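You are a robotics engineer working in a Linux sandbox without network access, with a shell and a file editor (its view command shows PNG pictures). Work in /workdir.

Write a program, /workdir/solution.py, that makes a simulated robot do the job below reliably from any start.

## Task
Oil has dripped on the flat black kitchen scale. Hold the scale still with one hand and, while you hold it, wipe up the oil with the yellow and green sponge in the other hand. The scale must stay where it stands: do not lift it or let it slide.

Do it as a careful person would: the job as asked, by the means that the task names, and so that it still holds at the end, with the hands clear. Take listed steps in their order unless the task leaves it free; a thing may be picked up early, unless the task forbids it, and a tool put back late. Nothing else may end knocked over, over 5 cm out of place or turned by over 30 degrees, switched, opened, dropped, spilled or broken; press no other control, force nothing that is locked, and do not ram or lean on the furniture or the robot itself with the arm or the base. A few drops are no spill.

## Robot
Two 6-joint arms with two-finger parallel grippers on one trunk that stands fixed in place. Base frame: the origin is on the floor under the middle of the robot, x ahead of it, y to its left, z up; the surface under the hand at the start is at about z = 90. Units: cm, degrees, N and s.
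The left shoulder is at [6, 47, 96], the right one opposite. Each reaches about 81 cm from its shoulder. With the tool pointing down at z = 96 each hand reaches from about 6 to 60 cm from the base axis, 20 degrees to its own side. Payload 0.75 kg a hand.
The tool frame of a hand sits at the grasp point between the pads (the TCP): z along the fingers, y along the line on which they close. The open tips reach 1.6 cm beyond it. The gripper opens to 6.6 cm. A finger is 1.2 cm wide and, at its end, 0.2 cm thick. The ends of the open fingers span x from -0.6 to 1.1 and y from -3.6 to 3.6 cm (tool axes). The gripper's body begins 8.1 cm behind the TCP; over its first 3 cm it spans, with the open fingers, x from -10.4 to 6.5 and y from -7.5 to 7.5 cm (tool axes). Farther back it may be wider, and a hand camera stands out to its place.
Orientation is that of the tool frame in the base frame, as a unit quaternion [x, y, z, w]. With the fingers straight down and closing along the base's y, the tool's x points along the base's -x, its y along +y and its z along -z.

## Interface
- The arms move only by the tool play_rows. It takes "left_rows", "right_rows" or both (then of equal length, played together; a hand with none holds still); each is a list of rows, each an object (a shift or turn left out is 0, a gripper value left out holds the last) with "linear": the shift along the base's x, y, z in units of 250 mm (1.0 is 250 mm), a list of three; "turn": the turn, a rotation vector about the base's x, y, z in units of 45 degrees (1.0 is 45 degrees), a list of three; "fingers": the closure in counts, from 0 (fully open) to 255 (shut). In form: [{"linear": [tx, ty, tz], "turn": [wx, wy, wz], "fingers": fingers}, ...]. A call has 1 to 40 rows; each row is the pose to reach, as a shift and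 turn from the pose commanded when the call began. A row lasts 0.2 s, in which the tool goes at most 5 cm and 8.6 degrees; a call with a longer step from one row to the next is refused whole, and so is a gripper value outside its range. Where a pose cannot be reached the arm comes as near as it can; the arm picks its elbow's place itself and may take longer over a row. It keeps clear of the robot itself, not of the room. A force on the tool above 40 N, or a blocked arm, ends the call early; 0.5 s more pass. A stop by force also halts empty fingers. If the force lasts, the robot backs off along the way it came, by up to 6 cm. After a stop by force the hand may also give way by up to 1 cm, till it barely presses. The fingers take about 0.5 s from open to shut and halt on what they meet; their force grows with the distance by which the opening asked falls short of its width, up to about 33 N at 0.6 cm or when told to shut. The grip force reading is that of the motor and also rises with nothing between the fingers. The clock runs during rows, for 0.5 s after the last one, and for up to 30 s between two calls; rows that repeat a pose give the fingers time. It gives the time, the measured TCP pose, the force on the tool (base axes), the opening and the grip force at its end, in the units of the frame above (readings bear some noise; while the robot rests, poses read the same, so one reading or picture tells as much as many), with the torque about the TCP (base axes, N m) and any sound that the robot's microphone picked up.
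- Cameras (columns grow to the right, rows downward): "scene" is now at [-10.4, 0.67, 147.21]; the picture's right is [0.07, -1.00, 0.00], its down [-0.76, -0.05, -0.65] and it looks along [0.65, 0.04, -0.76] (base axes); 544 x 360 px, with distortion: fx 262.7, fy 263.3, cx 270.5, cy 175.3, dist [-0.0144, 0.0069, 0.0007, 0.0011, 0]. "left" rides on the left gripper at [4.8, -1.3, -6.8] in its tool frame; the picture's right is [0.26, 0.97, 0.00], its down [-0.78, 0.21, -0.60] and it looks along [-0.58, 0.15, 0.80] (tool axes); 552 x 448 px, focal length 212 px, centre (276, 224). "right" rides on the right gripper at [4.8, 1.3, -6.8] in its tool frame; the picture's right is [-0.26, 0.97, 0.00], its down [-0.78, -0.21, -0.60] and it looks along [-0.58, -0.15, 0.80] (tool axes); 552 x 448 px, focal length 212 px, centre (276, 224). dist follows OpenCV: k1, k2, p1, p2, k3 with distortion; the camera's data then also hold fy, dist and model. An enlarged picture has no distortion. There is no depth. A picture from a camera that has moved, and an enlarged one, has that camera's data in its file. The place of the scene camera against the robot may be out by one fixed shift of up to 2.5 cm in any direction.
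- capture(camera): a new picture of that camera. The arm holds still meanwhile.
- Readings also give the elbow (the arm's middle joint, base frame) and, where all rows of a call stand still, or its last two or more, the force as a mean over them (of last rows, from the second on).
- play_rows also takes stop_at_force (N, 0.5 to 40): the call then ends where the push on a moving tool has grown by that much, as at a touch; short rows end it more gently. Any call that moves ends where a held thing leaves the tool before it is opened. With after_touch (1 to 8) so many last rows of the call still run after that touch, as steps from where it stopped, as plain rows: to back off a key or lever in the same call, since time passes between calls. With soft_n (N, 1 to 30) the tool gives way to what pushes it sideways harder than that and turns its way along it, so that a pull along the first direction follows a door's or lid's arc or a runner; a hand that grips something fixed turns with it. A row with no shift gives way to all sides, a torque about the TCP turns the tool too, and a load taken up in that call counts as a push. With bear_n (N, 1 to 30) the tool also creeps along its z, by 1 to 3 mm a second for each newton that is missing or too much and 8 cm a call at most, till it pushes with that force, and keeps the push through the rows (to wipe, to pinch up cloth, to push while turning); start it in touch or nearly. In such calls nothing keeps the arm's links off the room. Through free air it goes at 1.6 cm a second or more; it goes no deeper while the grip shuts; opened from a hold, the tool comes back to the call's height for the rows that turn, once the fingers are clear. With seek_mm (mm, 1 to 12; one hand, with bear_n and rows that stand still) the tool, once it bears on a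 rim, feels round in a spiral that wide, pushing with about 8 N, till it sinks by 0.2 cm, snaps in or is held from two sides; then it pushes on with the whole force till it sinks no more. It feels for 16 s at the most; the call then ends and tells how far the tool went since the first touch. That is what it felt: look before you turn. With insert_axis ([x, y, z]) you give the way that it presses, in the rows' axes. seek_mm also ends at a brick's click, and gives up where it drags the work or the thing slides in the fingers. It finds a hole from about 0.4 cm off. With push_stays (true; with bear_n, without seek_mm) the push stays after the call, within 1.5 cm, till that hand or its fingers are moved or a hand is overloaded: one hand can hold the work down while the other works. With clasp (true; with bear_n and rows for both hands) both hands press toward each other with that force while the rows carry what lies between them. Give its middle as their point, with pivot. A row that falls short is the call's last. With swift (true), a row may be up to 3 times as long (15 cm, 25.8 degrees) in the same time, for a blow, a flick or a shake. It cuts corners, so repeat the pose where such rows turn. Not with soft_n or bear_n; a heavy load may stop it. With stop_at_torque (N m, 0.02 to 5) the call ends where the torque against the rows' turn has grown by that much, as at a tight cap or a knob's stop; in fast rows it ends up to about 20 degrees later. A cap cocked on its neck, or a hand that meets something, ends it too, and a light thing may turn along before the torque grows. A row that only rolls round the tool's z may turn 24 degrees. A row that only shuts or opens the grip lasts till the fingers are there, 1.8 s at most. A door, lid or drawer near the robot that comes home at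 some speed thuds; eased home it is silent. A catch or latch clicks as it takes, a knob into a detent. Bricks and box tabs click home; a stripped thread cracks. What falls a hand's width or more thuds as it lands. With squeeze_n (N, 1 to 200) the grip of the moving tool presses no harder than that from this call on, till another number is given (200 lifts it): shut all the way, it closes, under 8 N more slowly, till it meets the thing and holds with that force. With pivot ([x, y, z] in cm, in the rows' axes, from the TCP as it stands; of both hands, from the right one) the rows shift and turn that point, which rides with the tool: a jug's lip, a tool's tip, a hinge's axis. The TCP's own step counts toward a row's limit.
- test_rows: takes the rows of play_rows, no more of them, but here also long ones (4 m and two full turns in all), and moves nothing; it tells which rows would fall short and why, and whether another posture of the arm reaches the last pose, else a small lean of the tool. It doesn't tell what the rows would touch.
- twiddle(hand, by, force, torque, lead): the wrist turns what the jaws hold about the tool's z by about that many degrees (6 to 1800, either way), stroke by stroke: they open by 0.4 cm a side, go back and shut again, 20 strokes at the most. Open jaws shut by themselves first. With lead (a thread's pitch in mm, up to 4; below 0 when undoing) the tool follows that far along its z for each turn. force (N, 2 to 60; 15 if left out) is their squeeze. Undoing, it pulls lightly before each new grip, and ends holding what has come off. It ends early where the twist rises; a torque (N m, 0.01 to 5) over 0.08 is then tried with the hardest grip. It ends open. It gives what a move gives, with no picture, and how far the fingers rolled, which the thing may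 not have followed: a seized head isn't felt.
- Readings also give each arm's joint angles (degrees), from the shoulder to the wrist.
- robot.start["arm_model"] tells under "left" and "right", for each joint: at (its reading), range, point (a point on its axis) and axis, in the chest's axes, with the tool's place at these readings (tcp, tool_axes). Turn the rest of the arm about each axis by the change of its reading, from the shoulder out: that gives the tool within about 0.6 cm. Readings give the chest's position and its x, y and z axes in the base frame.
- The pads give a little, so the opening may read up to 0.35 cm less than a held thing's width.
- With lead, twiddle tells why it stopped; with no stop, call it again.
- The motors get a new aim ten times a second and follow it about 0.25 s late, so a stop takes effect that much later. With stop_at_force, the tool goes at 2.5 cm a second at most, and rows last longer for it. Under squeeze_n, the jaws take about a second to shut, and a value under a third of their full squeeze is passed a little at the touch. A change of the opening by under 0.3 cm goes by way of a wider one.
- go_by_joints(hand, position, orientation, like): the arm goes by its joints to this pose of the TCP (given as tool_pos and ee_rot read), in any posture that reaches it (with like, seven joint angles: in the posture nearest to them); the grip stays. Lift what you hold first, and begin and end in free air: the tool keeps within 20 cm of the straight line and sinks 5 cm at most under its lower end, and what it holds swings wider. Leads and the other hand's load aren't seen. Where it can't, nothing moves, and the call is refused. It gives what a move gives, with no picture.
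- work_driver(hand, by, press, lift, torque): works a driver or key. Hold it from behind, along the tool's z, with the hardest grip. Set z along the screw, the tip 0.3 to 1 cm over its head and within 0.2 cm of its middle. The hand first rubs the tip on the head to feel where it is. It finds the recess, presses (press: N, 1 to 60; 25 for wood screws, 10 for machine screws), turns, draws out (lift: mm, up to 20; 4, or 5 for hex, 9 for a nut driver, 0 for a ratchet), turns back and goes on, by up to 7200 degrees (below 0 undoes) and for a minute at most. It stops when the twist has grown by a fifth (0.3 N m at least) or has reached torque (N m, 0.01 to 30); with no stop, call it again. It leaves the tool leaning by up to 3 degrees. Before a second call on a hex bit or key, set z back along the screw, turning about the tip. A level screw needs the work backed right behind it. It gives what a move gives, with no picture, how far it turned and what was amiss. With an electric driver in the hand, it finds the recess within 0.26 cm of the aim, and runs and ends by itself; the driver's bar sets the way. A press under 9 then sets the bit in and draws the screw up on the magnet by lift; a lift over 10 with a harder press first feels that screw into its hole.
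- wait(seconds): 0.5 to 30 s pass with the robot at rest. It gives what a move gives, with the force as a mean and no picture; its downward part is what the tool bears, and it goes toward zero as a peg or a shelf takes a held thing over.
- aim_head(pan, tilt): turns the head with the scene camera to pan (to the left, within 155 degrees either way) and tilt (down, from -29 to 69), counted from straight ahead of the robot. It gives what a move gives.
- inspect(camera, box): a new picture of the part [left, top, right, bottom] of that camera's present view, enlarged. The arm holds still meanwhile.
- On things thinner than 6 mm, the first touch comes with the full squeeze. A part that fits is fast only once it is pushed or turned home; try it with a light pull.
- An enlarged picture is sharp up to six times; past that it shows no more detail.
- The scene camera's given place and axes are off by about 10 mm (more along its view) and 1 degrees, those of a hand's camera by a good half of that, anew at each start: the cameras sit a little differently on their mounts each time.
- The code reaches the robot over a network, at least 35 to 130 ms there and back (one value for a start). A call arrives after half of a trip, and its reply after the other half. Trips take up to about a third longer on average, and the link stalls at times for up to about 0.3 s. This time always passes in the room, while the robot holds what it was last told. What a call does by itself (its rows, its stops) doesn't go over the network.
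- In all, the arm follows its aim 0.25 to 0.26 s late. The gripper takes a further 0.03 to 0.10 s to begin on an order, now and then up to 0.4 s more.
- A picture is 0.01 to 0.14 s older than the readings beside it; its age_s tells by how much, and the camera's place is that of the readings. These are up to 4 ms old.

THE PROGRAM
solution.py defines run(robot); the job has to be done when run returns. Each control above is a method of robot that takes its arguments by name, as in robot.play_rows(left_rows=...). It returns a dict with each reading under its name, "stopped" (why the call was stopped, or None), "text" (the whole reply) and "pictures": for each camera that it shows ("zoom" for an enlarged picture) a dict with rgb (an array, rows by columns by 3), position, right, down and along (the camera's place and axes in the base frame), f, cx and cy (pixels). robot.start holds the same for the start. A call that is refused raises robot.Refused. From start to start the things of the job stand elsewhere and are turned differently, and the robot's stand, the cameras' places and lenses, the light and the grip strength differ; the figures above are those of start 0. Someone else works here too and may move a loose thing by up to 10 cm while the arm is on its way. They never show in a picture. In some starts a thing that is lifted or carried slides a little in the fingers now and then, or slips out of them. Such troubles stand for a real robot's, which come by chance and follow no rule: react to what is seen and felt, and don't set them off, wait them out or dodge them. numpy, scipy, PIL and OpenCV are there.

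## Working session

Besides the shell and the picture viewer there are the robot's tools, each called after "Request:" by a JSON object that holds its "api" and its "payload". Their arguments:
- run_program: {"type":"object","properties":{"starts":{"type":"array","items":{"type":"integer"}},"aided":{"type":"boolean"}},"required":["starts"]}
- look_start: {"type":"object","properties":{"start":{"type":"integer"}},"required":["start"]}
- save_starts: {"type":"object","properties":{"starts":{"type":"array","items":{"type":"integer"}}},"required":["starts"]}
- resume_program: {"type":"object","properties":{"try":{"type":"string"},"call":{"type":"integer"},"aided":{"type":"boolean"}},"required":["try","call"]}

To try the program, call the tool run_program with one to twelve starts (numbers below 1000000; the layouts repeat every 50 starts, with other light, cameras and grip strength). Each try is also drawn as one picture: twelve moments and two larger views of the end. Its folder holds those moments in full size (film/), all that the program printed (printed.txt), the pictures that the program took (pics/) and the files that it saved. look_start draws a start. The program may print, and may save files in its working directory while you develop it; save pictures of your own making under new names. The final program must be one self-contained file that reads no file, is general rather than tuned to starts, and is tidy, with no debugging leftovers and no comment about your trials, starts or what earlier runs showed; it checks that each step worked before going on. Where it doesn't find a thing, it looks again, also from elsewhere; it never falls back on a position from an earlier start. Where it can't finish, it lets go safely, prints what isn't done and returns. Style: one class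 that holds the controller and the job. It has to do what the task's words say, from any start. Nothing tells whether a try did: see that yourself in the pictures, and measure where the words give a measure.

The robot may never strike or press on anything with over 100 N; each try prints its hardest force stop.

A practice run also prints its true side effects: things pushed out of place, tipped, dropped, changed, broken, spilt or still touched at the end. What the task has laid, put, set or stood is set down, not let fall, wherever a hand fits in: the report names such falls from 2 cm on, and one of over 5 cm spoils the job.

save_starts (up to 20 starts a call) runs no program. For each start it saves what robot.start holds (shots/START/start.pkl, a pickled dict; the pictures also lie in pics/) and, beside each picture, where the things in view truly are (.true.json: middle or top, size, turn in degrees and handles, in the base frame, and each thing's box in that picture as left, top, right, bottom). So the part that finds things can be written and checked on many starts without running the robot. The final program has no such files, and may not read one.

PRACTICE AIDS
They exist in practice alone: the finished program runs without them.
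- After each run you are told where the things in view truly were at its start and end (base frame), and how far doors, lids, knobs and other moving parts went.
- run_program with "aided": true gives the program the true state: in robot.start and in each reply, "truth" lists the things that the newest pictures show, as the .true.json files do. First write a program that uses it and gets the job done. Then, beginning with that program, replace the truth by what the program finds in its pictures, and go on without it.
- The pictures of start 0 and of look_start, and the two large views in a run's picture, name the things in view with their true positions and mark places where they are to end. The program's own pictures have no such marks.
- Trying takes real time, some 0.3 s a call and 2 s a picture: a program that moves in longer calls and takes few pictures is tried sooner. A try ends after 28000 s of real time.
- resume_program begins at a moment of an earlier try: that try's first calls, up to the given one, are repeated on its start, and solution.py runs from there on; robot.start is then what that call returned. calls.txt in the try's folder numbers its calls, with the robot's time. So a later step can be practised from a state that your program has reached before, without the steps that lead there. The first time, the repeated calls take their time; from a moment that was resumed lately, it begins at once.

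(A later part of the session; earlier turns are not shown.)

```bash
cd /workdir; ls; ls dev; cat dev/mk.sh; cat dev/core.py
```

```text
dev
pics
runs
shots
solution.py
start0
all.py
base.py
clean.py
clear.py
collect.py
core.py
cyc.py
debug.py
ev1.py
ev2.py
ev3.py
evpan.py
evplan.py
evroll.py
job.py
job0.py
lg.sh
ls.py
m0.png
m1.png
m2.png
mk.sh
mont.py
plan.py
plan1.py
plan2.py
plan3.py
show.py
t.png
t2.png
test_grip.py
test_push.py
tile.py
tips.pkl
tips.py
tips2.py
#!/bin/sh
cd /workdir; cat dev/core.py dev/plan.py dev/job.py > dev/all.py; grep -v '#DBG' dev/all.py > dev/clean.py
case "$1" in clean) cp dev/clean.py solution.py;; peek) cat dev/all.py dev/debug.py > solution.py;; *) cat dev/clean.py dev/debug.py > solution.py;; esac
python -c "import ast;ast.parse(open('solution.py').read())"; wc -l solution.py
import cv2
import numpy as np
from scipy.optimize import least_squares
from scipy.spatial import cKDTree
from scipy.spatial.transform import Rotation as Rot

UP = np.array([0.0, 0.0, 1.0])
TABLE_Z = 90.0
SPONGE_SIZE, SPONGE_CORNER, SPONGE_TOP, SCOURER = (9.0, 6.0), 0.8, TABLE_Z + 3.2, 0.7
SCALE_SIZE, SCALE_CORNER, SCALE_TOP = (17.0, 22.0), 2.0, TABLE_Z + 1.8
DISPLAY_AT, DISPLAY_SIZE = (0.0, -8.5), (6.05, 2.45)
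BUTTON_AT = (5.5, -8.6)
FINGER = np.array([[1.05, 0.86, -0.4], [0.62, 0.03, 1.6], [-0.35, 0.0, 1.5], [-1.3, 0.25, -1.4]])
FINGERTIP, OPENING, WRIST, REACH = 1.6, 6.6, 20.0, 59.3
SHOULDER = {'left': np.array([6.0, 47.0, 96.0]), 'right': np.array([6.0, -47.0, 96.0])}
PARK = {'left': np.array([28.0, 33.0, 110.0]), 'right': np.array([28.0, -40.0, 110.0])}
LOOKOUT = {'left': np.array([28.0, 16.0, 114.0]), 'right': np.array([28.0, -20.0, 114.0])}
HEAD_AIMS = ((-5, 47), (-25, 52), (15, 42))
ATTEMPTS = 6
HOLD_TILT_ROLL = (40, 230)
HOLD_N, WIPE_N, SQUEEZE_N = 10, 5, 12
GRIP_DEPTH, GRIP_ROLL = 2.3, 16
WIPE_Z = SCALE_TOP + 2.5
CARRY_Z = WIPE_Z + 2.1
LOOP = np.array([[-3.0, -2.3, 0], [0.5, -2.3, 0], [0.5, 2.3, 0], [-3.0, 2.3, 0], [-3.0, -2.3, 0]])


def turn(degrees):
    return Rot.from_euler('z', degrees, degrees=True)


def heading(degrees):
    return turn(degrees).apply([1.0, 0.0, 0.0])


def pointing(azimuth, tilt, roll=0.0):
    return Rot.from_euler('ZYZ', [azimuth, 180 - tilt, roll], degrees=True)


def project(view, points):
    ray = points - view['position']
    depth = np.maximum(ray @ view['along'], 0.1)
    x, y = ray @ view['right'] / depth, ray @ view['down'] / depth
    if view.get('dist') is not None:
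        k1, k2, p1, p2 = view['dist'][:4]
        r2 = x * x + y * y
        gain = 1 + k1 * r2 + k2 * r2 * r2
        x, y = x * gain + 2 * p1 * x * y + p2 * (r2 + 2 * x * x), y * gain + p1 * (r2 + 2 * y * y) + 2 * p2 * x * y
    return np.stack([view['cx'] + view['f'] * x, view['cy'] + view.get('fy', view['f']) * y], -1) - 0.5


def sample(image, pixels):
    pixels = np.clip(pixels, -1e4, 1e4).astype(np.float32)
    return cv2.remap(image.astype(np.float32), pixels[..., 0], pixels[..., 1], cv2.INTER_LINEAR,
                     borderMode=cv2.BORDER_CONSTANT, borderValue=(np.nan,) * 3)


def grid(half_x, half_y, cell):
    x, y = (np.arange(-round(h / cell), round(h / cell) + 1) * cell for h in (half_x, half_y))
    return np.stack([*np.meshgrid(x, y), np.zeros((len(y), len(x)))], -1)


def outside(points, size, corner, at=(0.0, 0.0)):
    q = np.abs(points[..., :2] - at) - np.array(size) / 2 + corner
    return np.linalg.norm(np.maximum(q, 0), axis=-1) + np.minimum(q.max(-1), 0) - corner


def pieces(line, length):
    points = [a + (b - a) * t for a, b in zip(line[:-1], line[1:])
              for t in np.linspace(0, 1, max(1, round(np.linalg.norm(b - a) / length)), endpoint=False)]
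    points.append(line[-1])
    return np.stack([points[:-1], points[1:]], 1)


def rim(size, corner, length, at=(0.0, 0.0)):
    line = [np.append((np.array(size) / 2 - corner) * sign + at, 0) + corner * heading(90 * k + a)
            for k, sign in enumerate([(1, 1), (-1, 1), (-1, -1), (1, -1)]) for a in (0, 30, 60, 90)]
    return pieces(np.array(line + line[:1]), length)


def place(pose, points):
    return points @ turn(pose[3]).as_matrix().T + pose[:3]


def tipped(view, tip):
    r = Rot.from_rotvec([tip[0], tip[1], 0], degrees=True)
    pivot = view.get('tcp', view['position'])
    return {**view, 'position': pivot + r.apply(view['position'] - pivot),
            **{k: r.apply(view[k]) for k in ('right', 'down', 'along')}}


def fit_edges(feature, draw, guess, spread, reaches, step):
    """draw(params) -> pixel segments (n, 2, 2); feature is high on the inner side."""
    feature = cv2.GaussianBlur(feature.astype(np.float32), (0, 0), 0.7)
    guess = params = np.array(guess, float)
    for reach in reaches:
        ends = draw(params)
        middle, run = ends.mean(1), ends[:, 1] - ends[:, 0]
        normal = run[:, ::-1] * [-1, 1] / (np.linalg.norm(run, axis=1, keepdims=True) + 1e-9)
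        shifts = np.arange(-reach - 1.5, reach + 1.6, 0.5)
        profile = sample(feature, middle[:, None] + shifts[:, None] * normal[:, None])
        drop = np.nan_to_num(profile[:, :-6] - profile[:, 6:])
        seen = np.isfinite(profile[:, len(shifts) // 2])
        peak = drop.max(1, keepdims=True)
        offset = shifts[3:-3][drop.argmax(1)][:, None]
        weight = np.maximum(drop - 0.6 * peak, 0) * (np.abs(shifts[3:-3] - offset) <= 2) + 1e-9
        offset = (weight * shifts[3:-3]).sum(1) / weight.sum(1)
        use = seen & (peak[:, 0] > step)
        if use.sum() < 12:
            return params, 0.0, 0.0
        goal = middle + offset[:, None] * normal

        def miss(p):
            return ((draw(p).mean(1) - goal) * normal).sum(1)[use]

        soft = max(0.7, reach / 4)
        params = least_squares(lambda p: np.r_[np.arcsinh(miss(p) / soft), 2 * (p - guess) / spread], params,
                               x_scale=spread, loss='soft_l1', max_nfev=15).x
    hits = (np.abs(miss(params)) < 1.5).sum()
    return params, hits / max(seen.sum(), 1), seen.mean()


def finger_lines(gap):
    return [(FINGER + [0, gap / 2, 0]) * [1, side, 1] for side in (1, -1)]


def calibrate(picture, tcp, rot, gap):
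    """Shift of a hand camera on its mount (tool axes), from where it sees the fingertips."""
    a, b = finger_lines(gap)
    edges = np.concatenate([pieces(a, 0.12), pieces(b[::-1], 0.12)])
    matrix = rot.as_matrix()
    dark = -np.log(picture['rgb'].max(2) + 20.0)
    smooth = cv2.GaussianBlur(dark.astype(np.float32), (0, 0), 1.5)

    def draw(shift):
        return project(picture, tcp + (edges - shift) @ matrix.T)

    def contrast(shift):
        ends = draw(shift)
        run = ends[:, 1] - ends[:, 0]
        normal = 3 * run[:, ::-1] * [-1, 1] / np.linalg.norm(run, axis=1, keepdims=True)
        inner, outer = sample(smooth, np.stack([ends.mean(1) - normal, ends.mean(1) + normal]))
        return np.nansum(np.clip(inner - outer, -0.5, 0.5))

    axis = np.arange(-1.2, 1.21, 0.2)
    guess = max((np.array([x, y, z]) for x in axis for y in axis for z in axis[::2]), key=contrast)
    shift, score, _ = fit_edges(dark, draw, guess, np.full(3, 0.5), (6, 4, 2, 2), 0.15)
    return shift, score


def hand_view(picture, tcp, rot, shift, gap):
    view = {**picture, 'position': picture['position'] + rot.apply(shift), 'tcp': tcp}
    hidden = np.zeros(picture['rgb'].shape[:2], np.uint8)
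    for line in finger_lines(gap):
        a, b, c, d = project(view, tcp + rot.apply(line))
        cv2.fillPoly(hidden, [np.int32([b + 12 * (a - b), b, c, c + 12 * (d - c)])], 1)
    hidden = cv2.dilate(hidden, np.ones((13, 13), np.uint8))
    view['rgb'] = np.where(hidden[..., None], np.nan, picture['rgb']).astype(np.float32)
    return view


def green_and_yellow(rgb):
    r, g, b = np.moveaxis(cv2.GaussianBlur(rgb, (0, 0), 1), -1, 0)
    return np.uint8((g > 1.25 * r + 3) & (g > 1.15 * b + 3)), np.uint8((r > 0.9 * g) & (g > 1.5 * b + 5))


def find_sponge(view, near, radius):
    """The best fit among the green patches of about a sponge's size, or None."""
    cell = 0.2
    plane = grid(radius, radius, cell) + [near[0], near[1], SPONGE_TOP]
    flat = np.nan_to_num(sample(view['rgb'], project(view, plane)))
    count, labels, stats, _ = cv2.connectedComponentsWithStats(green_and_yellow(flat)[0])
    areas = stats[:, cv2.CC_STAT_AREA] * cell ** 2 / np.prod(SPONGE_SIZE)
    found = []
    for k in range(1, count):
        if 0.3 < areas[k] < 3:
            (x, y), (w, h), yaw = cv2.minAreaRect(plane[labels == k][:, :2].astype(np.float32))
            for across in (w < h, w >= h):
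                found.append(fit_sponge(view, [x, y, SPONGE_TOP, yaw + 90 * across]))
                if found[-1]['score'] > 0.8:
                    break
    return max(found, key=lambda fit: fit['score'], default=None)


def fit_sponge(view, guess, tip=(0, 0)):
    """Refines the pose of the sponge's top from the outline of its green layer."""
    border = rim(SPONGE_SIZE, SPONGE_CORNER, 0.3)
    edges = border - SCOURER * UP * faces(view, guess, border, 0.1)[:, None, None]
    green = view['rgb'][..., 1].astype(np.float32) - view['rgb'][..., 0]
    return fit_pose(view, green, edges, [*guess, *tip], (24, 16, 10, 6, 3, 2), 8)


def sponge_roll(picture, azimuth):
    """Roll of a sponge between the fingers, from the seam between its layers; None if no seam is seen."""
    green, yellow = (cv2.dilate(mask, np.ones((9, 9), np.uint8)) for mask in green_and_yellow(picture['rgb']))
    count, labels, stats, _ = cv2.connectedComponentsWithStats(green & yellow)
    if count < 2 or stats[1:, cv2.CC_STAT_AREA].max() < 400:
        return None
    rows, cols = np.nonzero(labels == 1 + stats[1:, cv2.CC_STAT_AREA].argmax())
    rays = (picture['along'] * picture['f'] + np.outer(cols - picture['cx'], picture['right'])
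            + np.outer(rows - picture['cy'], picture['down']))
    rays = turn(-azimuth).apply(rays)
    across = rays[:, 1:] / np.maximum(rays[:, :1], 1)
    return wrap(bearing(np.linalg.svd(across - across.mean(0), full_matrices=False)[2][0]), 180)


def faces(view, pose, border, slope):
    ends = place(np.array(pose), border)
    normal = np.cross(ends[:, 1] - ends[:, 0], UP)
    ray = view['position'] - ends.mean(1)
    return (normal * ray).sum(1) / np.linalg.norm(normal, axis=1) > slope * ray[:, 2]


def fit_pose(view, feature, edges, guess, reaches, step):
    spread = np.array([3, 3, 1.5, 10, 4, 4] if 'tcp' in view else [3, 3, 1.5, 10, 0.01, 0.01], float)
    p, score, seen = fit_edges(feature, lambda p: project(tipped(view, p[4:]), place(p, edges)),
                               guess, spread, reaches, step)
    return {'pose': p[:4], 'tip': p[4:], 'score': score, 'seen': seen, 'view': tipped(view, p[4:])}


def find_scale(view, near, radius, yaws):
    cell = 0.4
    light = np.log(view['rgb'].astype(np.float32)[..., 1] + 20)
    plane = grid(radius + 16, radius + 16, cell) + [near[0], near[1], SCALE_TOP]
    flat = sample(light, project(view, plane))
    dark, bright = np.nanpercentile(flat, [5, 85])
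    flat = np.nan_to_num(np.clip((flat - (dark + bright) / 2) / (bright - dark) * 4, -1, 1)).astype(np.float32)
    best = (-np.inf, None)
    for yaw in yaws:
        local = grid(16, 16, cell) @ turn(yaw).as_matrix()
        gap, display = outside(local, SCALE_SIZE, SCALE_CORNER), outside(local, DISPLAY_SIZE, 0, DISPLAY_AT) < 0
        pattern = np.where(display, 5.0, np.where(gap < 0, -1.0, gap < 3))
        match = cv2.matchTemplate(flat, pattern.astype(np.float32), cv2.TM_CCORR) / np.abs(pattern).sum()
        _, score, _, (col, row) = cv2.minMaxLoc(match)
        if score > best[0]:
            best = (score, [*plane[row + len(local) // 2, col + len(local) // 2], yaw])
    return {**fit_scale(view, best[1]), 'match': best[0]}


def fit_scale(view, guess, tip=(0, 0)):
    """Refines the pose of the scale's top from its far edges and its display."""
    border = rim(SCALE_SIZE, SCALE_CORNER, 0.6)
    edges = np.concatenate([border[~faces(view, guess, border, 0.02)],
                            rim(DISPLAY_SIZE, 0.01, 0.3, DISPLAY_AT)[:, ::-1]])
    return fit_pose(view, -np.log(view['rgb'][..., 1] + 20.0), edges, [*guess, *tip], (16, 10, 6, 3, 2), 0.25)


def find_oil(fit):
    """The yellowish patches on the scale's top, largest first, each as points in the scale's frame."""
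    cell, view = 0.1, fit['view']
    local = grid(SCALE_SIZE[0] / 2, SCALE_SIZE[1] / 2, cell)
    rgb = cv2.GaussianBlur(np.nan_to_num(sample(view['rgb'], project(view, place(fit['pose'], local)))), (0, 0), 1.5)
    tint = (rgb[..., 1] - rgb[..., 2]) / (rgb.mean(2) + 10)
    platform = (outside(local, SCALE_SIZE, SCALE_CORNER) < -1) & (local[..., 1] > DISPLAY_AT[1] + 2.2)
    tint -= np.median(tint[platform])
    noise = 1.48 * np.median(np.abs(tint[platform]))
    sponge = cv2.dilate((tint > 0.3).astype(np.uint8), np.ones((11, 11), np.uint8)) > 0
    wet = platform & ~sponge & (tint > max(0.05, 4 * noise))
    count, labels = cv2.connectedComponents(wet.astype(np.uint8))
    patches = sorted((local[labels == k] for k in range(1, count)), key=len, reverse=True)
    return [patch for patch in patches if len(patch) * cell ** 2 > 0.08]
```

```bash
cd /workdir; cat dev/plan.py; cat dev/job.py
```

```text
def bearing(vector):
    return np.degrees(np.arctan2(vector[1], vector[0]))


def wrap(degrees, period=360):
    return (degrees + period / 2) % period - period / 2


def block(*spans, cell=1.0):
    """Points that fill a box."""
    return np.stack(np.meshgrid(*[np.linspace(a, b, int((b - a) / cell) + 2) for a, b in spans]), -1).reshape(-1, 3)


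def gripper(gap):
    """Points that fill a gripper (tool frame): rail, bracket, camera, wrist and fingers."""
    parts = [block((-3, 2.8), (-7.5, 7.5), (-11.1, -8.1), cell=1.5), block((-11.2, -3), (-2.2, 2.2), (-13, -8.8), cell=1.5),
             block((4.2, 6.3), (-2.4, 2.4), (-8.5, -6.4), cell=1.5), block((-4, 4), (-4, 4), (-20, -11), cell=3)]
    for back in np.arange(0, 10, 1.2):
        half_x, half_y = min(1.9, 0.6 + 0.25 * back), gap / 2 + min(3.3, 0.3 + 0.55 * back)
        parts.append(block((-half_x, half_x), (-half_y, half_y), (1.6 - back, 1.6 - back), cell=1.5))
    return np.concatenate(parts)


def stretch(hand, position, rot):
    """Distance from the shoulder to the wrist."""
    return np.linalg.norm(position - WRIST * rot.apply(UP) - SHOULDER[hand])


def reachable(hand, position, rot):
    """The position, drawn level toward the shoulder as far as the arm needs."""
    arm = position - WRIST * rot.apply(UP) - SHOULDER[hand]
    excess = np.hypot(*arm[:2]) - np.sqrt(REACH ** 2 - arm[2] ** 2)
    return position - max(excess, 0) * heading(bearing(arm))


def awkwardness(hand, position, rot, body, obstacles):
    """By how many centimetres a pose lacks room, reach and distance from the things at the back of the worktop."""
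    points = position + rot.apply(body)
    room = obstacles.query(points, distance_upper_bound=4.0)[0].min()
    return 2 * max(4.0 - room, 0) + max(stretch(hand, position, rot) - 56, 0) + max(points[:, 0].max() - 53, 0)


def choose_tilt(oil):
    """The least lean of the sponge hand at which it reaches the oil with a bent elbow."""
    azimuth = bearing(oil - SHOULDER['right'])
    tilts = range(32, 51)
    return next((t for t in tilts if stretch('right', oil + 3 * UP, pointing(azimuth, t)) < 56.5), tilts[-1])


def choose_hold(scale, oil, tilt, eye):
    """Spot near the rim (scale frame) and hand orientation that keep clear of the wiping hand and of the view."""
    azimuth = bearing(oil - SHOULDER['right'])
    hand = pointing(azimuth, tilt).apply(gripper(3.2))
    wiper = np.concatenate([turn(azimuth).apply(block((-4.5, 4.5), (-3, 3), (0, 3.2))), hand + 2 * UP, hand + 4.5 * UP])
    sight = [oil + block((-2, 2), (-2, 2), (0, 0), cell=2) + t * (eye - oil) for t in np.arange(0, 0.5, 0.02)]
    obstacles = cKDTree(np.concatenate([wiper + oil + corner for corner in turn(azimuth).apply(LOOP)] + sight))
    body, options = gripper(0), []
    for spot in rim(np.array(SCALE_SIZE) - 3.8, 0.4, 2.0)[:, 0]:
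        at = place(scale, spot)
        if np.linalg.norm(spot[:2] - BUTTON_AT) < 5 or at[1] < oil[1]:
            continue
        for swing in (-60, -45, -30, -15, -5):
            lean = bearing(at - SHOULDER['left']) + swing
            rot = pointing(lean, *HOLD_TILT_ROLL)
            cost = awkwardness('left', at - FINGERTIP * rot.apply(UP), rot, body, obstacles)
            options.append((cost + abs(wrap(lean - bearing(scale[:3] - at))) / 60, spot, rot))
    return min(options, key=lambda option: option[0])[1:]


def choose_grasp(sponge, tilt, obstacles, liked=None):
    """From which end the hand reaches over the sponge: the azimuth of its fingers."""
    radial = bearing(sponge[:3] - SHOULDER['right'])

    def cost(azimuth):
        twist = abs(wrap(azimuth - radial))
        flipped = liked is not None and abs(wrap(azimuth - liked)) > 90
        return (awkwardness('right', sponge[:3], pointing(azimuth, tilt), gripper(6.6), obstacles)
                + twist / 100 + max(twist - 115, 0) / 2 + 3 * flipped)

    return min((sponge[3], sponge[3] + 180), key=cost)


class Job:
    """Holds the scale down with the left hand and wipes it with the sponge in the right."""

    def __init__(self, robot):
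        self.robot = robot
        self.state = robot.start
        self.mount = {}
        self.scene = None
        self.scale_seen = None
        self.scale = None
        self.stain = None
        self.left_body = np.zeros((0, 3))
        self.tilt = None
        self.home = None
        self.carrying = False
        self.held_azimuth = None

    # Controller

    def position(self, hand):
        return np.array(self.state[f'{hand}_tool_pos'], float)

    def rotation(self, hand):
        return Rot.from_quat(self.state[f'{hand}_ee_rot'])

    def azimuth(self):
        """Which way the right fingers lean."""
        return bearing(self.rotation('right').apply([0, 1, 0])) - 90

    def gap(self, hand):
        return self.state[f'{hand}_finger_gap']

    def holding(self):
        return bool(self.state.get('left_still pressing with'))

    def play(self, hand, rows, **options):
        self.state = self.robot.play_rows(**{f'{hand}_rows': rows}, **options)
        if self.carrying:
            self.held_azimuth = self.azimuth()
            if self.gap('right') < 1.0:
                self.carrying = False
                raise RuntimeError('the sponge slipped out of the fingers')
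        if self.state['stopped']:
            raise RuntimeError(f"the {hand} hand was stopped: {self.state['stopped']}")

    def move(self, hand, position, rot, pace=3.0, within=0.5, tries=3, **grip):
        """Goes straight to a pose and makes up for what the soft joints leave undone."""
        position = reachable(hand, position, rot)
        for _ in range(tries):
            shift = position - self.position(hand)
            twist = (rot * self.rotation(hand).inv()).as_rotvec(degrees=True)
            count = min(39, int(max(np.linalg.norm(shift) / pace, np.linalg.norm(twist) / 6.5)) + 1)
            self.play(hand, [{'linear': (t * shift / 25).tolist(), 'turn': (t * twist / 45).tolist(), **grip}
                             for t in [*np.arange(1, count + 1) / count, 1]])
            if np.linalg.norm(position - self.position(hand)) < within:
                return

    def press(self, hand, force, path, **options):
        """Bears down with a force while following a path of shifts."""
        rows = [{'linear': (np.asarray(shift) / 25).tolist()} for shift in path]
        self.play(hand, rows, bear_n=force, insert_axis=[0, 0, -1], **options)

    def rise(self, hand, height):
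        x, y, z = self.position(hand)
        if z < height - 0.6:
            self.move(hand, np.array([x, y, height]), self.rotation(hand), pace=1.5, within=0.8, tries=4)

    def park(self, hand):
        """Takes an empty hand up and to its side."""
        if hand == 'right' and self.gap(hand) < OPENING - 0.3:
            self.play(hand, [{'fingers': 0}] * 3)
        self.rise(hand, TABLE_Z + 12)
        turned = (self.rotation(hand) * pointing(0, 0).inv()).magnitude() > 0.1
        if turned or np.linalg.norm(self.position(hand) - PARK[hand]) > 2:
            self.move(hand, PARK[hand], pointing(0, 0), within=2, fingers=0)

    # Seeing

    def picture(self, camera):
        return self.robot.capture(camera=camera)['pictures'][camera]

    def look(self, hand):
        return hand_view(self.picture(hand), self.position(hand), self.rotation(hand), self.mount[hand], self.gap(hand))

    def views(self, hand):
        """Views of the worktop from one place after another."""
        for pan, tilt in HEAD_AIMS:
            self.robot.aim_head(pan=pan, tilt=tilt)
            self.scene = self.picture('scene')
            yield self.scene
        self.move(hand, LOOKOUT[hand], pointing(0, 0), within=2)
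        view = self.look(hand)
        self.park(hand)
        yield view

    def close_view(self, at):
        middle = project(self.scene, at)
        half = np.array([20, 13.3]) * self.scene['f'] / ((at - self.scene['position']) @ self.scene['along'])
        box = np.clip([middle - half, middle + half], 0, self.scene['rgb'].shape[1::-1])
        return self.robot.inspect(camera='scene', box=box.astype(int).ravel().tolist())['pictures']['zoom']

    def prepare(self):
        """Parks the hands and measures how their cameras sit."""
        for hand in PARK:
            if hand not in self.mount:
                self.park(hand)
                shift, score = calibrate(self.picture(hand), self.position(hand), self.rotation(hand), self.gap(hand))
                self.mount[hand] = shift if score > 0.5 else np.zeros(3)

    def locate_scale(self):
        for view in self.views('left'):
            fit = find_scale(view, (44, 3), 24, range(0, 360, 5))
            if fit['score'] > 0.6 and fit['match'] > 0.5:
                fit = fit_scale(self.close_view(fit['pose'][:3]), fit['pose'])
                if fit['score'] < 0.5:
                    continue
                self.scale_seen = fit['pose']
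                patches = find_oil(fit)
                if self.stain is None and patches and len(patches[0]) > 100:
                    self.stain = patches[0]
                if self.stain is not None:
                    return
        raise RuntimeError('no scale with oil on it was found')

    def locate_sponge(self):
        for view in self.views('right'):
            fit = find_sponge(view, (38, -10), 36)
            if fit and fit['score'] > 0.7:
                return fit['pose']
        raise RuntimeError('the sponge was not found')

    def oil_left(self):
        """What is left of the oil; also makes sure that the scale stands where it stood."""
        fit = fit_scale(self.close_view(self.scale_seen[:3]), self.scale_seen)
        if fit['score'] < 0.4 or np.linalg.norm(fit['pose'][:2] - self.scale_seen[:2]) > 1.5:
            self.park('left')
            raise RuntimeError('the scale is not seen where it stood')
        stain = cKDTree(self.stain)
        return [patch for patch in find_oil(fit) if stain.query(patch.mean(0))[0] < 3]

    # The job

    def stain_middle(self, scale):
        return place(scale, (self.stain.min(0) + self.stain.max(0)) / 2)

    def hold_scale(self):
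        """Sets the shut left fingers on the scale near its rim and leaves them pressing down."""
        if self.carrying:
            self.stand_by()
        else:
            self.park('right')
        self.park('left')
        self.locate_scale()
        pose = np.array([*self.scale_seen[:2], SCALE_TOP, self.scale_seen[3]])
        oil = self.stain_middle(pose)
        spot, rot = choose_hold(pose, oil, self.tilt or choose_tilt(oil), self.scene['position'])
        offset = -FINGERTIP * rot.apply(UP)
        fit = None
        for height in (13, 6):
            self.move('left', place(pose, spot) + offset + height * UP, rot, within=1)
            view = self.look('left')
            fit = fit_scale(view, pose, fit['tip']) if fit else find_scale(view, pose, 6, pose[3] + np.arange(-8, 9, 4))
            if fit['score'] < 0.6 or abs(fit['pose'][2] - SCALE_TOP) > 2:
                raise RuntimeError('the left camera does not see the scale where it was expected')
            pose = fit['pose']
        self.play('left', [{'fingers': 255}] * 3)
        touch = place(pose, spot) + offset
        self.move('left', touch + 1.2 * UP, rot, pace=1.2, within=0.4)
        self.press('left', HOLD_N, np.zeros((14, 3)), push_stays=True)
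        if not self.holding() or abs(self.position('left')[2] - touch[2]) > 1.2:
            self.park('left')
            raise RuntimeError('the left fingers did not come to rest on the scale')
        self.scale = np.array([*pose[:2], SCALE_TOP, pose[3]])
        self.left_body = self.position('left') + rot.apply(gripper(0))
        self.tilt = self.tilt or choose_tilt(self.stain_middle(self.scale))

    def beside(self, sponge, height, aside, roll):
        """The hand pose that has its leading fingertip so high above the sponge's top and so far outside its flank.

        The leading finger is the one nearer the shoulder, and the roll lowers it. Higher up the hand stands back,
        so that the camera keeps the sponge in view.
        """
        middle, azimuth = sponge['pose'][:3], sponge['pose'][3]
        ahead, left = heading(azimuth), heading(azimuth + 90)
        side = sponge['side']
        rot = Rot.from_rotvec(-side * roll * ahead, degrees=True) * pointing(azimuth, self.tilt)
        back = 0.9 * np.tan(np.radians(self.tilt)) * max(height - 1, 0)
        fingertip = middle + side * (SPONGE_SIZE[1] / 2 + aside) * left + height * UP - back * ahead
        return (fingertip - rot.apply([FINGER[1, 0], side * OPENING / 2, FINGERTIP]),
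                Rot.from_rotvec([*-sponge['tip'], 0], degrees=True) * rot)

    def sight_sponge(self, expected, close):
        """The sponge as the right camera sees it."""
        view, pose = self.look('right'), expected['pose']
        fit = fit_sponge(view, pose, expected['tip']) if close else find_sponge(view, pose, 14)
        if not fit or fit['score'] < 0.6 or np.linalg.norm(fit['pose'][:2] - pose[:2]) > (2 if close else 5):
            raise RuntimeError('the sponge does not lie where it was expected')
        yaw = pose[3] + wrap(fit['pose'][3] - pose[3], 180)
        return {**expected, 'pose': np.array([*fit['pose'][:3], yaw]), 'tip': fit['tip']}

    def sponge_level(self, limit):
        roll = sponge_roll(self.picture('right'), self.azimuth())
        return roll is not None and abs(roll) < limit

    def take_sponge(self):
        """Pinches the sponge across its middle and lifts it a little.

        The fingers open barely wider than the sponge, so one goes down beside it first and nudges it along,
        which leaves all the room to the other.
        """
        self.park('right')
        pose = self.locate_sponge()
        scale = place(self.scale, block(*[(-side / 2, side / 2) for side in SCALE_SIZE], (0, 0)))
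        obstacles = cKDTree(np.concatenate([scale, self.left_body]))
        pose[2:] = SPONGE_TOP, choose_grasp(pose, self.tilt, obstacles, self.held_azimuth)
        side = 1 if (SHOULDER['right'] - pose[:3]) @ heading(pose[3] + 90) > 0 else -1
        sponge = {'pose': pose, 'tip': np.zeros(2), 'side': side}
        self.move('right', *self.beside(sponge, 9, 0.9, GRIP_ROLL), within=1.5)
        sponge = self.sight_sponge(sponge, close=False)
        for height in (4, 1.2, 1.2, 1.2):
            self.move('right', *self.beside(sponge, height, 0.9, GRIP_ROLL), pace=1.2, within=0.4, tries=2)
            sponge = self.sight_sponge(sponge, close=True)
            position, rot = self.beside(sponge, 1.2, 0.9, GRIP_ROLL)
            askew = np.degrees((rot * self.rotation('right').inv()).magnitude())
            if np.linalg.norm(position - self.position('right')) < 0.7 and askew < 3:
                break
        self.move('right', *self.beside(sponge, -1.2, 0.9, GRIP_ROLL), pace=0.8, within=0.4)
        self.move('right', *self.beside(sponge, -1.2, -0.4, GRIP_ROLL), pace=0.5, within=0.3, tries=2)
        self.peek(pose[:3]) #DBG
        self.move('right', *self.beside(sponge, -1.3, -0.9, 0), pace=0.25, tries=1)
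        self.move('right', *self.beside(sponge, -GRIP_DEPTH, -0.8, 0), pace=0.5, within=0.4, tries=2)
        self.peek(pose[:3]) #DBG
        if not self.sponge_level(10):
            raise RuntimeError('the sponge does not lie flat between the fingers')
        self.play('right', [{'fingers': 255}] * 3, squeeze_n=SQUEEZE_N)
        if not 1.5 < self.gap('right') < 5.5:
            raise RuntimeError('the fingers did not get hold of the sponge')
        self.carrying = True
        self.home = self.home or sponge
        self.rise('right', CARRY_Z)
        self.sponge_level(10) #DBG
        self.peek(pose[:3]) #DBG

    def wipe_azimuth(self):
        return bearing(self.stain_middle(self.scale) - SHOULDER['right'])

    def stand_by(self):
        """Holds the sponge beside the oil, out of the head camera's way."""
        azimuth = self.wipe_azimuth()
        x, y, _ = self.stain_middle(self.scale) - 16 * heading(azimuth)
        self.rise('right', CARRY_Z)
        self.move('right', np.array([x, y, CARRY_Z]), pointing(azimuth, self.tilt), pace=2, within=1)

    def wipe_round(self, patch):
        """Rubs the sponge once round the stain, shifted toward a patch of oil and clear of the button."""
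        azimuth, middle = self.wipe_azimuth(), self.stain_middle(self.scale)
        rot = pointing(azimuth, self.tilt)
        toward = place(self.scale, (patch.min(0) + patch.max(0)) / 2) - middle
        corners = middle + toward * min(1, 1.5 / (np.linalg.norm(toward) + 1e-6)) + turn(azimuth).apply(LOOP)
        away = corners - place(self.scale, np.array([*BUTTON_AT, 0]))
        lack = np.maximum(2.8 - outside(turn(-azimuth).apply(away), SPONGE_SIZE, SPONGE_CORNER), 0)
        corners += away * (lack / np.linalg.norm(away, axis=1))[:, None]
        corners = np.array([reachable('right', np.array([x, y, WIPE_Z]), rot) for x, y, _ in corners])
        self.move('right', corners[0] + (CARRY_Z - WIPE_Z) * UP, rot, pace=2, within=1)
        self.move('right', corners[0] + 0.7 * UP, rot, pace=1, within=0.7)
        if not self.holding():
            raise RuntimeError('the left hand no longer holds the scale')
        self.press('right', WIPE_N, np.zeros((8, 3)))
        self.press('right', WIPE_N, pieces(corners, 0.8)[:, 1] - corners[0])

    def clean_scale(self):
        self.prepare()
        if not self.holding():
            self.hold_scale()
        if not self.carrying:
            self.take_sponge()
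        for _ in range(5):
            self.stand_by()
            patches = self.oil_left()
            if not patches:
                return
            self.wipe_round(patches[0])
        raise RuntimeError('oil is still seen on the scale')

    def return_sponge(self):
        """Sets the sponge down where it lay, and looks that it stayed there."""
        if self.home is None:
            return
        if not self.carrying:
            self.take_sponge()
        (x, y, z), rot = self.beside(self.home, -GRIP_DEPTH, (OPENING - SPONGE_SIZE[1]) / 2, 0)
        pose = self.home['pose'] #DBG
        self.stand_by()
        self.move('right', np.array([x, y, CARRY_Z]), rot, pace=2, within=0.8)
        self.move('right', np.array([x, y, z + 0.6]), rot, pace=1, within=0.6)
        self.press('right', 2, np.zeros((6, 3)))
        self.sponge_level(10) #DBG
        self.peek(pose[:3]) #DBG
        self.carrying = False
        self.play('right', [{'fingers': 0}] * 4)
        self.peek(pose[:3]) #DBG
        self.rise('right', z + 4.5)
        self.peek(pose[:3]) #DBG
        self.move('right', *self.beside(self.home, 7, 0, 0), pace=2, within=2)
        offset = self.sight_sponge(self.home, close=False)['pose'] - self.home['pose']
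        if np.linalg.norm(offset[:2]) > 3.5 or abs(offset[3]) > 20:
            raise RuntimeError('the sponge does not lie as it lay')

    def clear_hands(self):
        if self.carrying:
            self.stand_by()
            self.press('right', 2, np.zeros((20, 3)))
            self.carrying = False
        self.park('right')
        self.park('left')

    def run(self):
        for step, what in ((self.clean_scale, 'wiping up the oil'), (self.return_sponge, 'putting the sponge back'),
                           (self.clear_hands, 'taking the hands away')):
            for _ in range(ATTEMPTS):
                try:
                    step()
                    print(f'Done: {what}.')
                    break
                except (RuntimeError, self.robot.Refused) as setback:
                    print(f'Setback: {setback}.')
            else:
                print(f'Not done: {what}.')


def run(robot):
    Job(robot).run()
```

```bash
cd /workdir; cat dev/test_grip.py; cat dev/debug.py; cat dev/cyc.py; cat dev/lg.sh
```

```text
IN = [(-0.6, 0.8, 20), (-0.6, -0.3, 18), (-0.7, -1.0, 11), (-0.9, -1.5, 3), (-1.2, -1.6, 0)]
AHEAD, DEPTH, DIP = -0.9, 2.55, 30
SQUEEZE_N = 9

def tip_of(j, sponge, tag):
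    side = sponge['side']; rot = j.rotation('right'); out = []
    for s in (side, -side):
        tip = j.position('right') + Rot.from_rotvec([*sponge['tip'], 0], degrees=True).apply(rot.apply([FINGER[1, 0], s * OPENING / 2, FINGERTIP]))
        out.append(turn(-sponge['pose'][3]).apply(tip - sponge['pose'][:3]) * [1, side, 1] - [0, 3, 0])
    log('      tip', tag, out[0], 'B z', out[1][2].round(2))
    return out[0]

def glide(j, sponge, way):
    p0, r0 = j.beside(sponge, *way[0])
    for a, b in zip(way[:-1], way[1:]):
        rows = []
        for t in np.arange(1, 6) / 5:
            p, r = j.beside(sponge, *(np.array(a) + t * (np.array(b) - a)))
            rows.append({'linear': ((p - p0) / 25).tolist(), 'turn': ((r * r0.inv()).as_rotvec(degrees=True) / 45).tolist()})
        j.play('right', rows); p0, r0 = p, r
        tip_of(j, sponge, b)

def sink(j, z):
    for _ in range(5):
        left = j.position('right')[2] - z
        if left < 0.3: break
        j.play('right', [{'linear': [0, 0, -0.8 * left * t / 25]} for t in (0.34, 0.67, 1, 1)])

def beside(self, sponge, height, aside, roll):
    middle, azimuth = sponge['pose'][:3], sponge['pose'][3]
    ahead, left = heading(azimuth), heading(azimuth + 90)
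    side = sponge['side']
    rot = Rot.from_rotvec(-side * roll * ahead, degrees=True) * pointing(azimuth, self.tilt)
    back = 0.9 * np.tan(np.radians(self.tilt)) * max(height - 1.2, 0) - AHEAD
    fingertip = middle + side * (SPONGE_SIZE[1] / 2 + aside) * left + height * UP - back * ahead
    untip = Rot.from_rotvec([*-sponge['tip'], 0], degrees=True)
    return (fingertip - rot.apply([FINGER[1, 0], side * OPENING / 2, FINGERTIP]), untip * rot)
Job.beside = beside

def run(robot):
    j = Job(Spy(robot)); j.prepare(); j.locate_scale()
    j.scale = np.array([*j.scale_seen[:2], SCALE_TOP, j.scale_seen[3]]); j.tilt = choose_tilt(j.stain_middle(j.scale))
    scale = place(j.scale, block(*[(-side / 2, side / 2) for side in SCALE_SIZE], (0, 0)))
    pose = j.locate_sponge()
    pose[2:] = SPONGE_TOP, choose_grasp(pose, j.tilt, cKDTree(scale), None)
    side = 1 if (SHOULDER['right'] - pose[:3]) @ heading(pose[3] + 90) > 0 else -1
    sponge = {'pose': pose, 'tip': np.zeros(2), 'side': side}; home = None
    for cycle in range(3):
        log('== cycle', cycle, 'side', sponge['side'], 'tilt', j.tilt, 'twist', wrap(pose[3] - bearing(pose[:3] - SHOULDER['right'])))
        j.move('right', *j.beside(sponge, 8, 0.8, 20), within=1.5)
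        sponge = j.sight_sponge(sponge, close=False)
        for height in (4, 1.2):
            j.move('right', *j.beside(sponge, height, 0.8, 20), pace=1.2, within=0.6, tries=2)
            sponge = j.sight_sponge(sponge, close=True)
        home = home or {**sponge, 'pose': sponge['pose'] + [np.clip(np.clip(sponge['pose'][0], 31, 42) - sponge['pose'][0], -3.5, 3.5), 0, 0, 0]}
        tip_of(j, sponge, 'hover')
        p, r = j.beside(sponge, *IN[0])
        j.move('right', p, r, pace=0.6, tries=1); sink(j, p[2])
        tip_of(j, sponge, 'beside')
        glide(j, sponge, IN)
        sink(j, j.beside(sponge, -DEPTH, 0, 0)[0][2]); tip_of(j, sponge, 'deep')
        if not j.sponge_level(12):
            log('!! not level'); j.rise('right', 98); return
        j.play('right', [{'fingers': 255}] * 3, squeeze_n=SQUEEZE_N)
        j.rise('right', CARRY_Z + 1)
        p, rot = j.beside(home, -2.35, 0.3, 0)
        j.move('right', np.array([p[0] - 5, p[1] + 2, CARRY_Z + 2]), rot, pace=2, within=2)
        az = home['pose'][3]
        nose = home['pose'][:3] + 4.5 * heading(az) - 3.2 * UP
        dip = Rot.from_rotvec(DIP * heading(az + 90), degrees=True)
        p, rot = nose + dip.apply(p - nose), dip * rot
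        j.move('right', p + 2.5 * UP, rot, pace=2, within=1)
        j.move('right', p + 0.3 * UP, rot, pace=0.8, tries=1); sink(j, p[2])
        tip_of(j, home, 'down')
        j.play('right', [{'fingers': 0}] * 4)
        log('      opened')
        fit_sponge(j.look('right'), home['pose'], home['tip'])
        j.rise('right', 99); sponge = home


import sys, functools
np.set_printoptions(precision=2, suppress=True, linewidth=250)
LOG = open('log.txt', 'w')
def log(*a): print(*a, file=LOG, flush=True)
def who():
    f, names = sys._getframe(2), []
    while f:
        if 'self' in f.f_locals and isinstance(f.f_locals['self'], Job): names.append(f.f_code.co_name)
        f = f.f_back
    return '<'.join([n for n in names if n not in ('play', 'run', 'clean_scale', 'picture', 'look')][:3])
class Spy:
    def __init__(s, r): s.r = r; s.start = r.start; s.Refused = r.Refused; s.n = 0; s.last = None
    def __getattr__(s, name):
        def call(**kw):
            s.n += 1
            r = getattr(s.r, name)(**kw)
            if name == 'play_rows':
                for h in ('left', 'right'):
                    if h + '_rows' in kw:
                        R = Rot.from_quat(r[h + '_ee_rot']); p = np.array(r[h + '_tool_pos'])
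                        log(s.n, f"{r['time']:.1f}", who(), h[0], p, f"st {stretch(h, p, R):.1f}", 'F', r[h + '_contact_force'], 'gap', r[h + '_finger_gap'], r[h + '_grip_force'], 'H' if r.get('left_still pressing with') else '-', r['stopped'] or '', [l for l in r['text'].split('\n') if l and not l.startswith(('left_', 'right_', 'chest', 'head', 'time', 'left joints', 'right joints'))] or '')
            else: log(s.n, name, who(), kw.get('camera', ''))
            if r.get('truth'):
                ts = {t['name']: t for t in (r['truth']['things'] if isinstance(r['truth'], dict) else r['truth'])}
                if 'sponge' in ts:
                    t = ts['sponge']; c = np.array(t['corners']); e = max(c[1] - c[0], c[2] - c[1], key=np.linalg.norm)
                    line = f"sponge {t['centre']} top {t['top_z']} yaw {wrap(bearing(e), 180):.0f}"
                    if line != getattr(s, 'last', None) or False: log('      T', line)
                    s.__dict__['last'] = line
            return r
        return call
def spy(name, show):
    f = globals()[name]
    def g(*a, **k):
        r = f(*a, **k); log('   ', name, show(r)); return r
    globals()[name] = g
S = lambda f: f and f"{f['pose']} tip {f['tip']} sc {f['score']:.2f} seen {f['seen']:.2f} m {f.get('match', 0):.2f}"
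spy('fit_sponge', S); spy('fit_scale', S); spy('find_scale', lambda f: f['match']); spy('calibrate', str); spy('sponge_roll', str); spy('choose_tilt', str); spy('choose_grasp', str)
spy('choose_hold', lambda r: (r[0], bearing(r[1].apply(UP))))
spy('find_oil', lambda ps: [(round(len(p) * .01, 2), p.mean(0)[:2], np.ptp(p, axis=0)[:2]) for p in ps])
_print = print
def print(*a, **k):
    _print(*a, **k)
    if 'file' not in k: _print('>>', *a, file=LOG, flush=True)
def peek(self, at):
    self.picture('right'); m = project(self.scene, at)
    self.robot.inspect(camera='scene', box=[int(m[0] - 50), int(m[1] - 36), int(m[0] + 50), int(m[1] + 30)])
Job.peek = peek
def run(robot):
    Job(Spy(robot)).run()
import sys,glob,re
for d in sorted(glob.glob(f'/workdir/runs/{int(sys.argv[1]):03d}_*')):
    print('##',d.split('/')[-1]); T=None; line=''
    for l in open(d+'/log.txt'):
        if 'T sponge' in l:
            m=re.search(r'\[(.*)\] top (\S+) yaw (\S+)',l); T=[*map(float,m.group(1).split(',')),float(m.group(2)),float(m.group(3))]; mx=max(mx,T[3]) if line else 0
        elif '== cycle' in l:
            if line: print(line,'| end',T,'max',mx)
            line=' '.join(l.split()[2:7]).replace('side ','s').replace('tilt ','t')+f" tw {float(l.split()[-1]):.0f}"; mx=0; T0=T
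        elif 'tip beside' in l or 'tip (-0.7' in l or 'tip deep' in l:
            v=re.search(r'\[(.*)\]',l).group(1).split(); line+=f' | {float(v[1]):.1f},{float(v[2]):.1f}'
            if 'beside' not in l: line+=f" mv {((T[0]-T0[0])**2+(T[1]-T0[1])**2)**.5:.1f} dy {(T[4]-T0[4]+90)%180-90:.0f}"
        elif 'sponge_roll' in l: line+=f" max {mx} roll {l.split()[1][:4]}"
        elif 'tip down' in l:
            v=re.search(r'\[(.*)\]',l).group(1).split(); line+=f' | d {float(v[2]):.1f} c {T[2]} top {T[3]}'
        elif 'opened' in l: line+=f' -> {T[3]}'; mx=0
    print(line,'| end',T,'max',mx)
#!/bin/sh
# lg.sh run start
grep -v "^[0-9]* \(capture\|inspect\|aim_head\)" /workdir/runs/$(printf %03d $1)_start$2/log.txt | sed -e 's/np.float64//g; s/array//g; s/ m 0.00//; s/  */ /g' | cut -c1-${W:-150}
```

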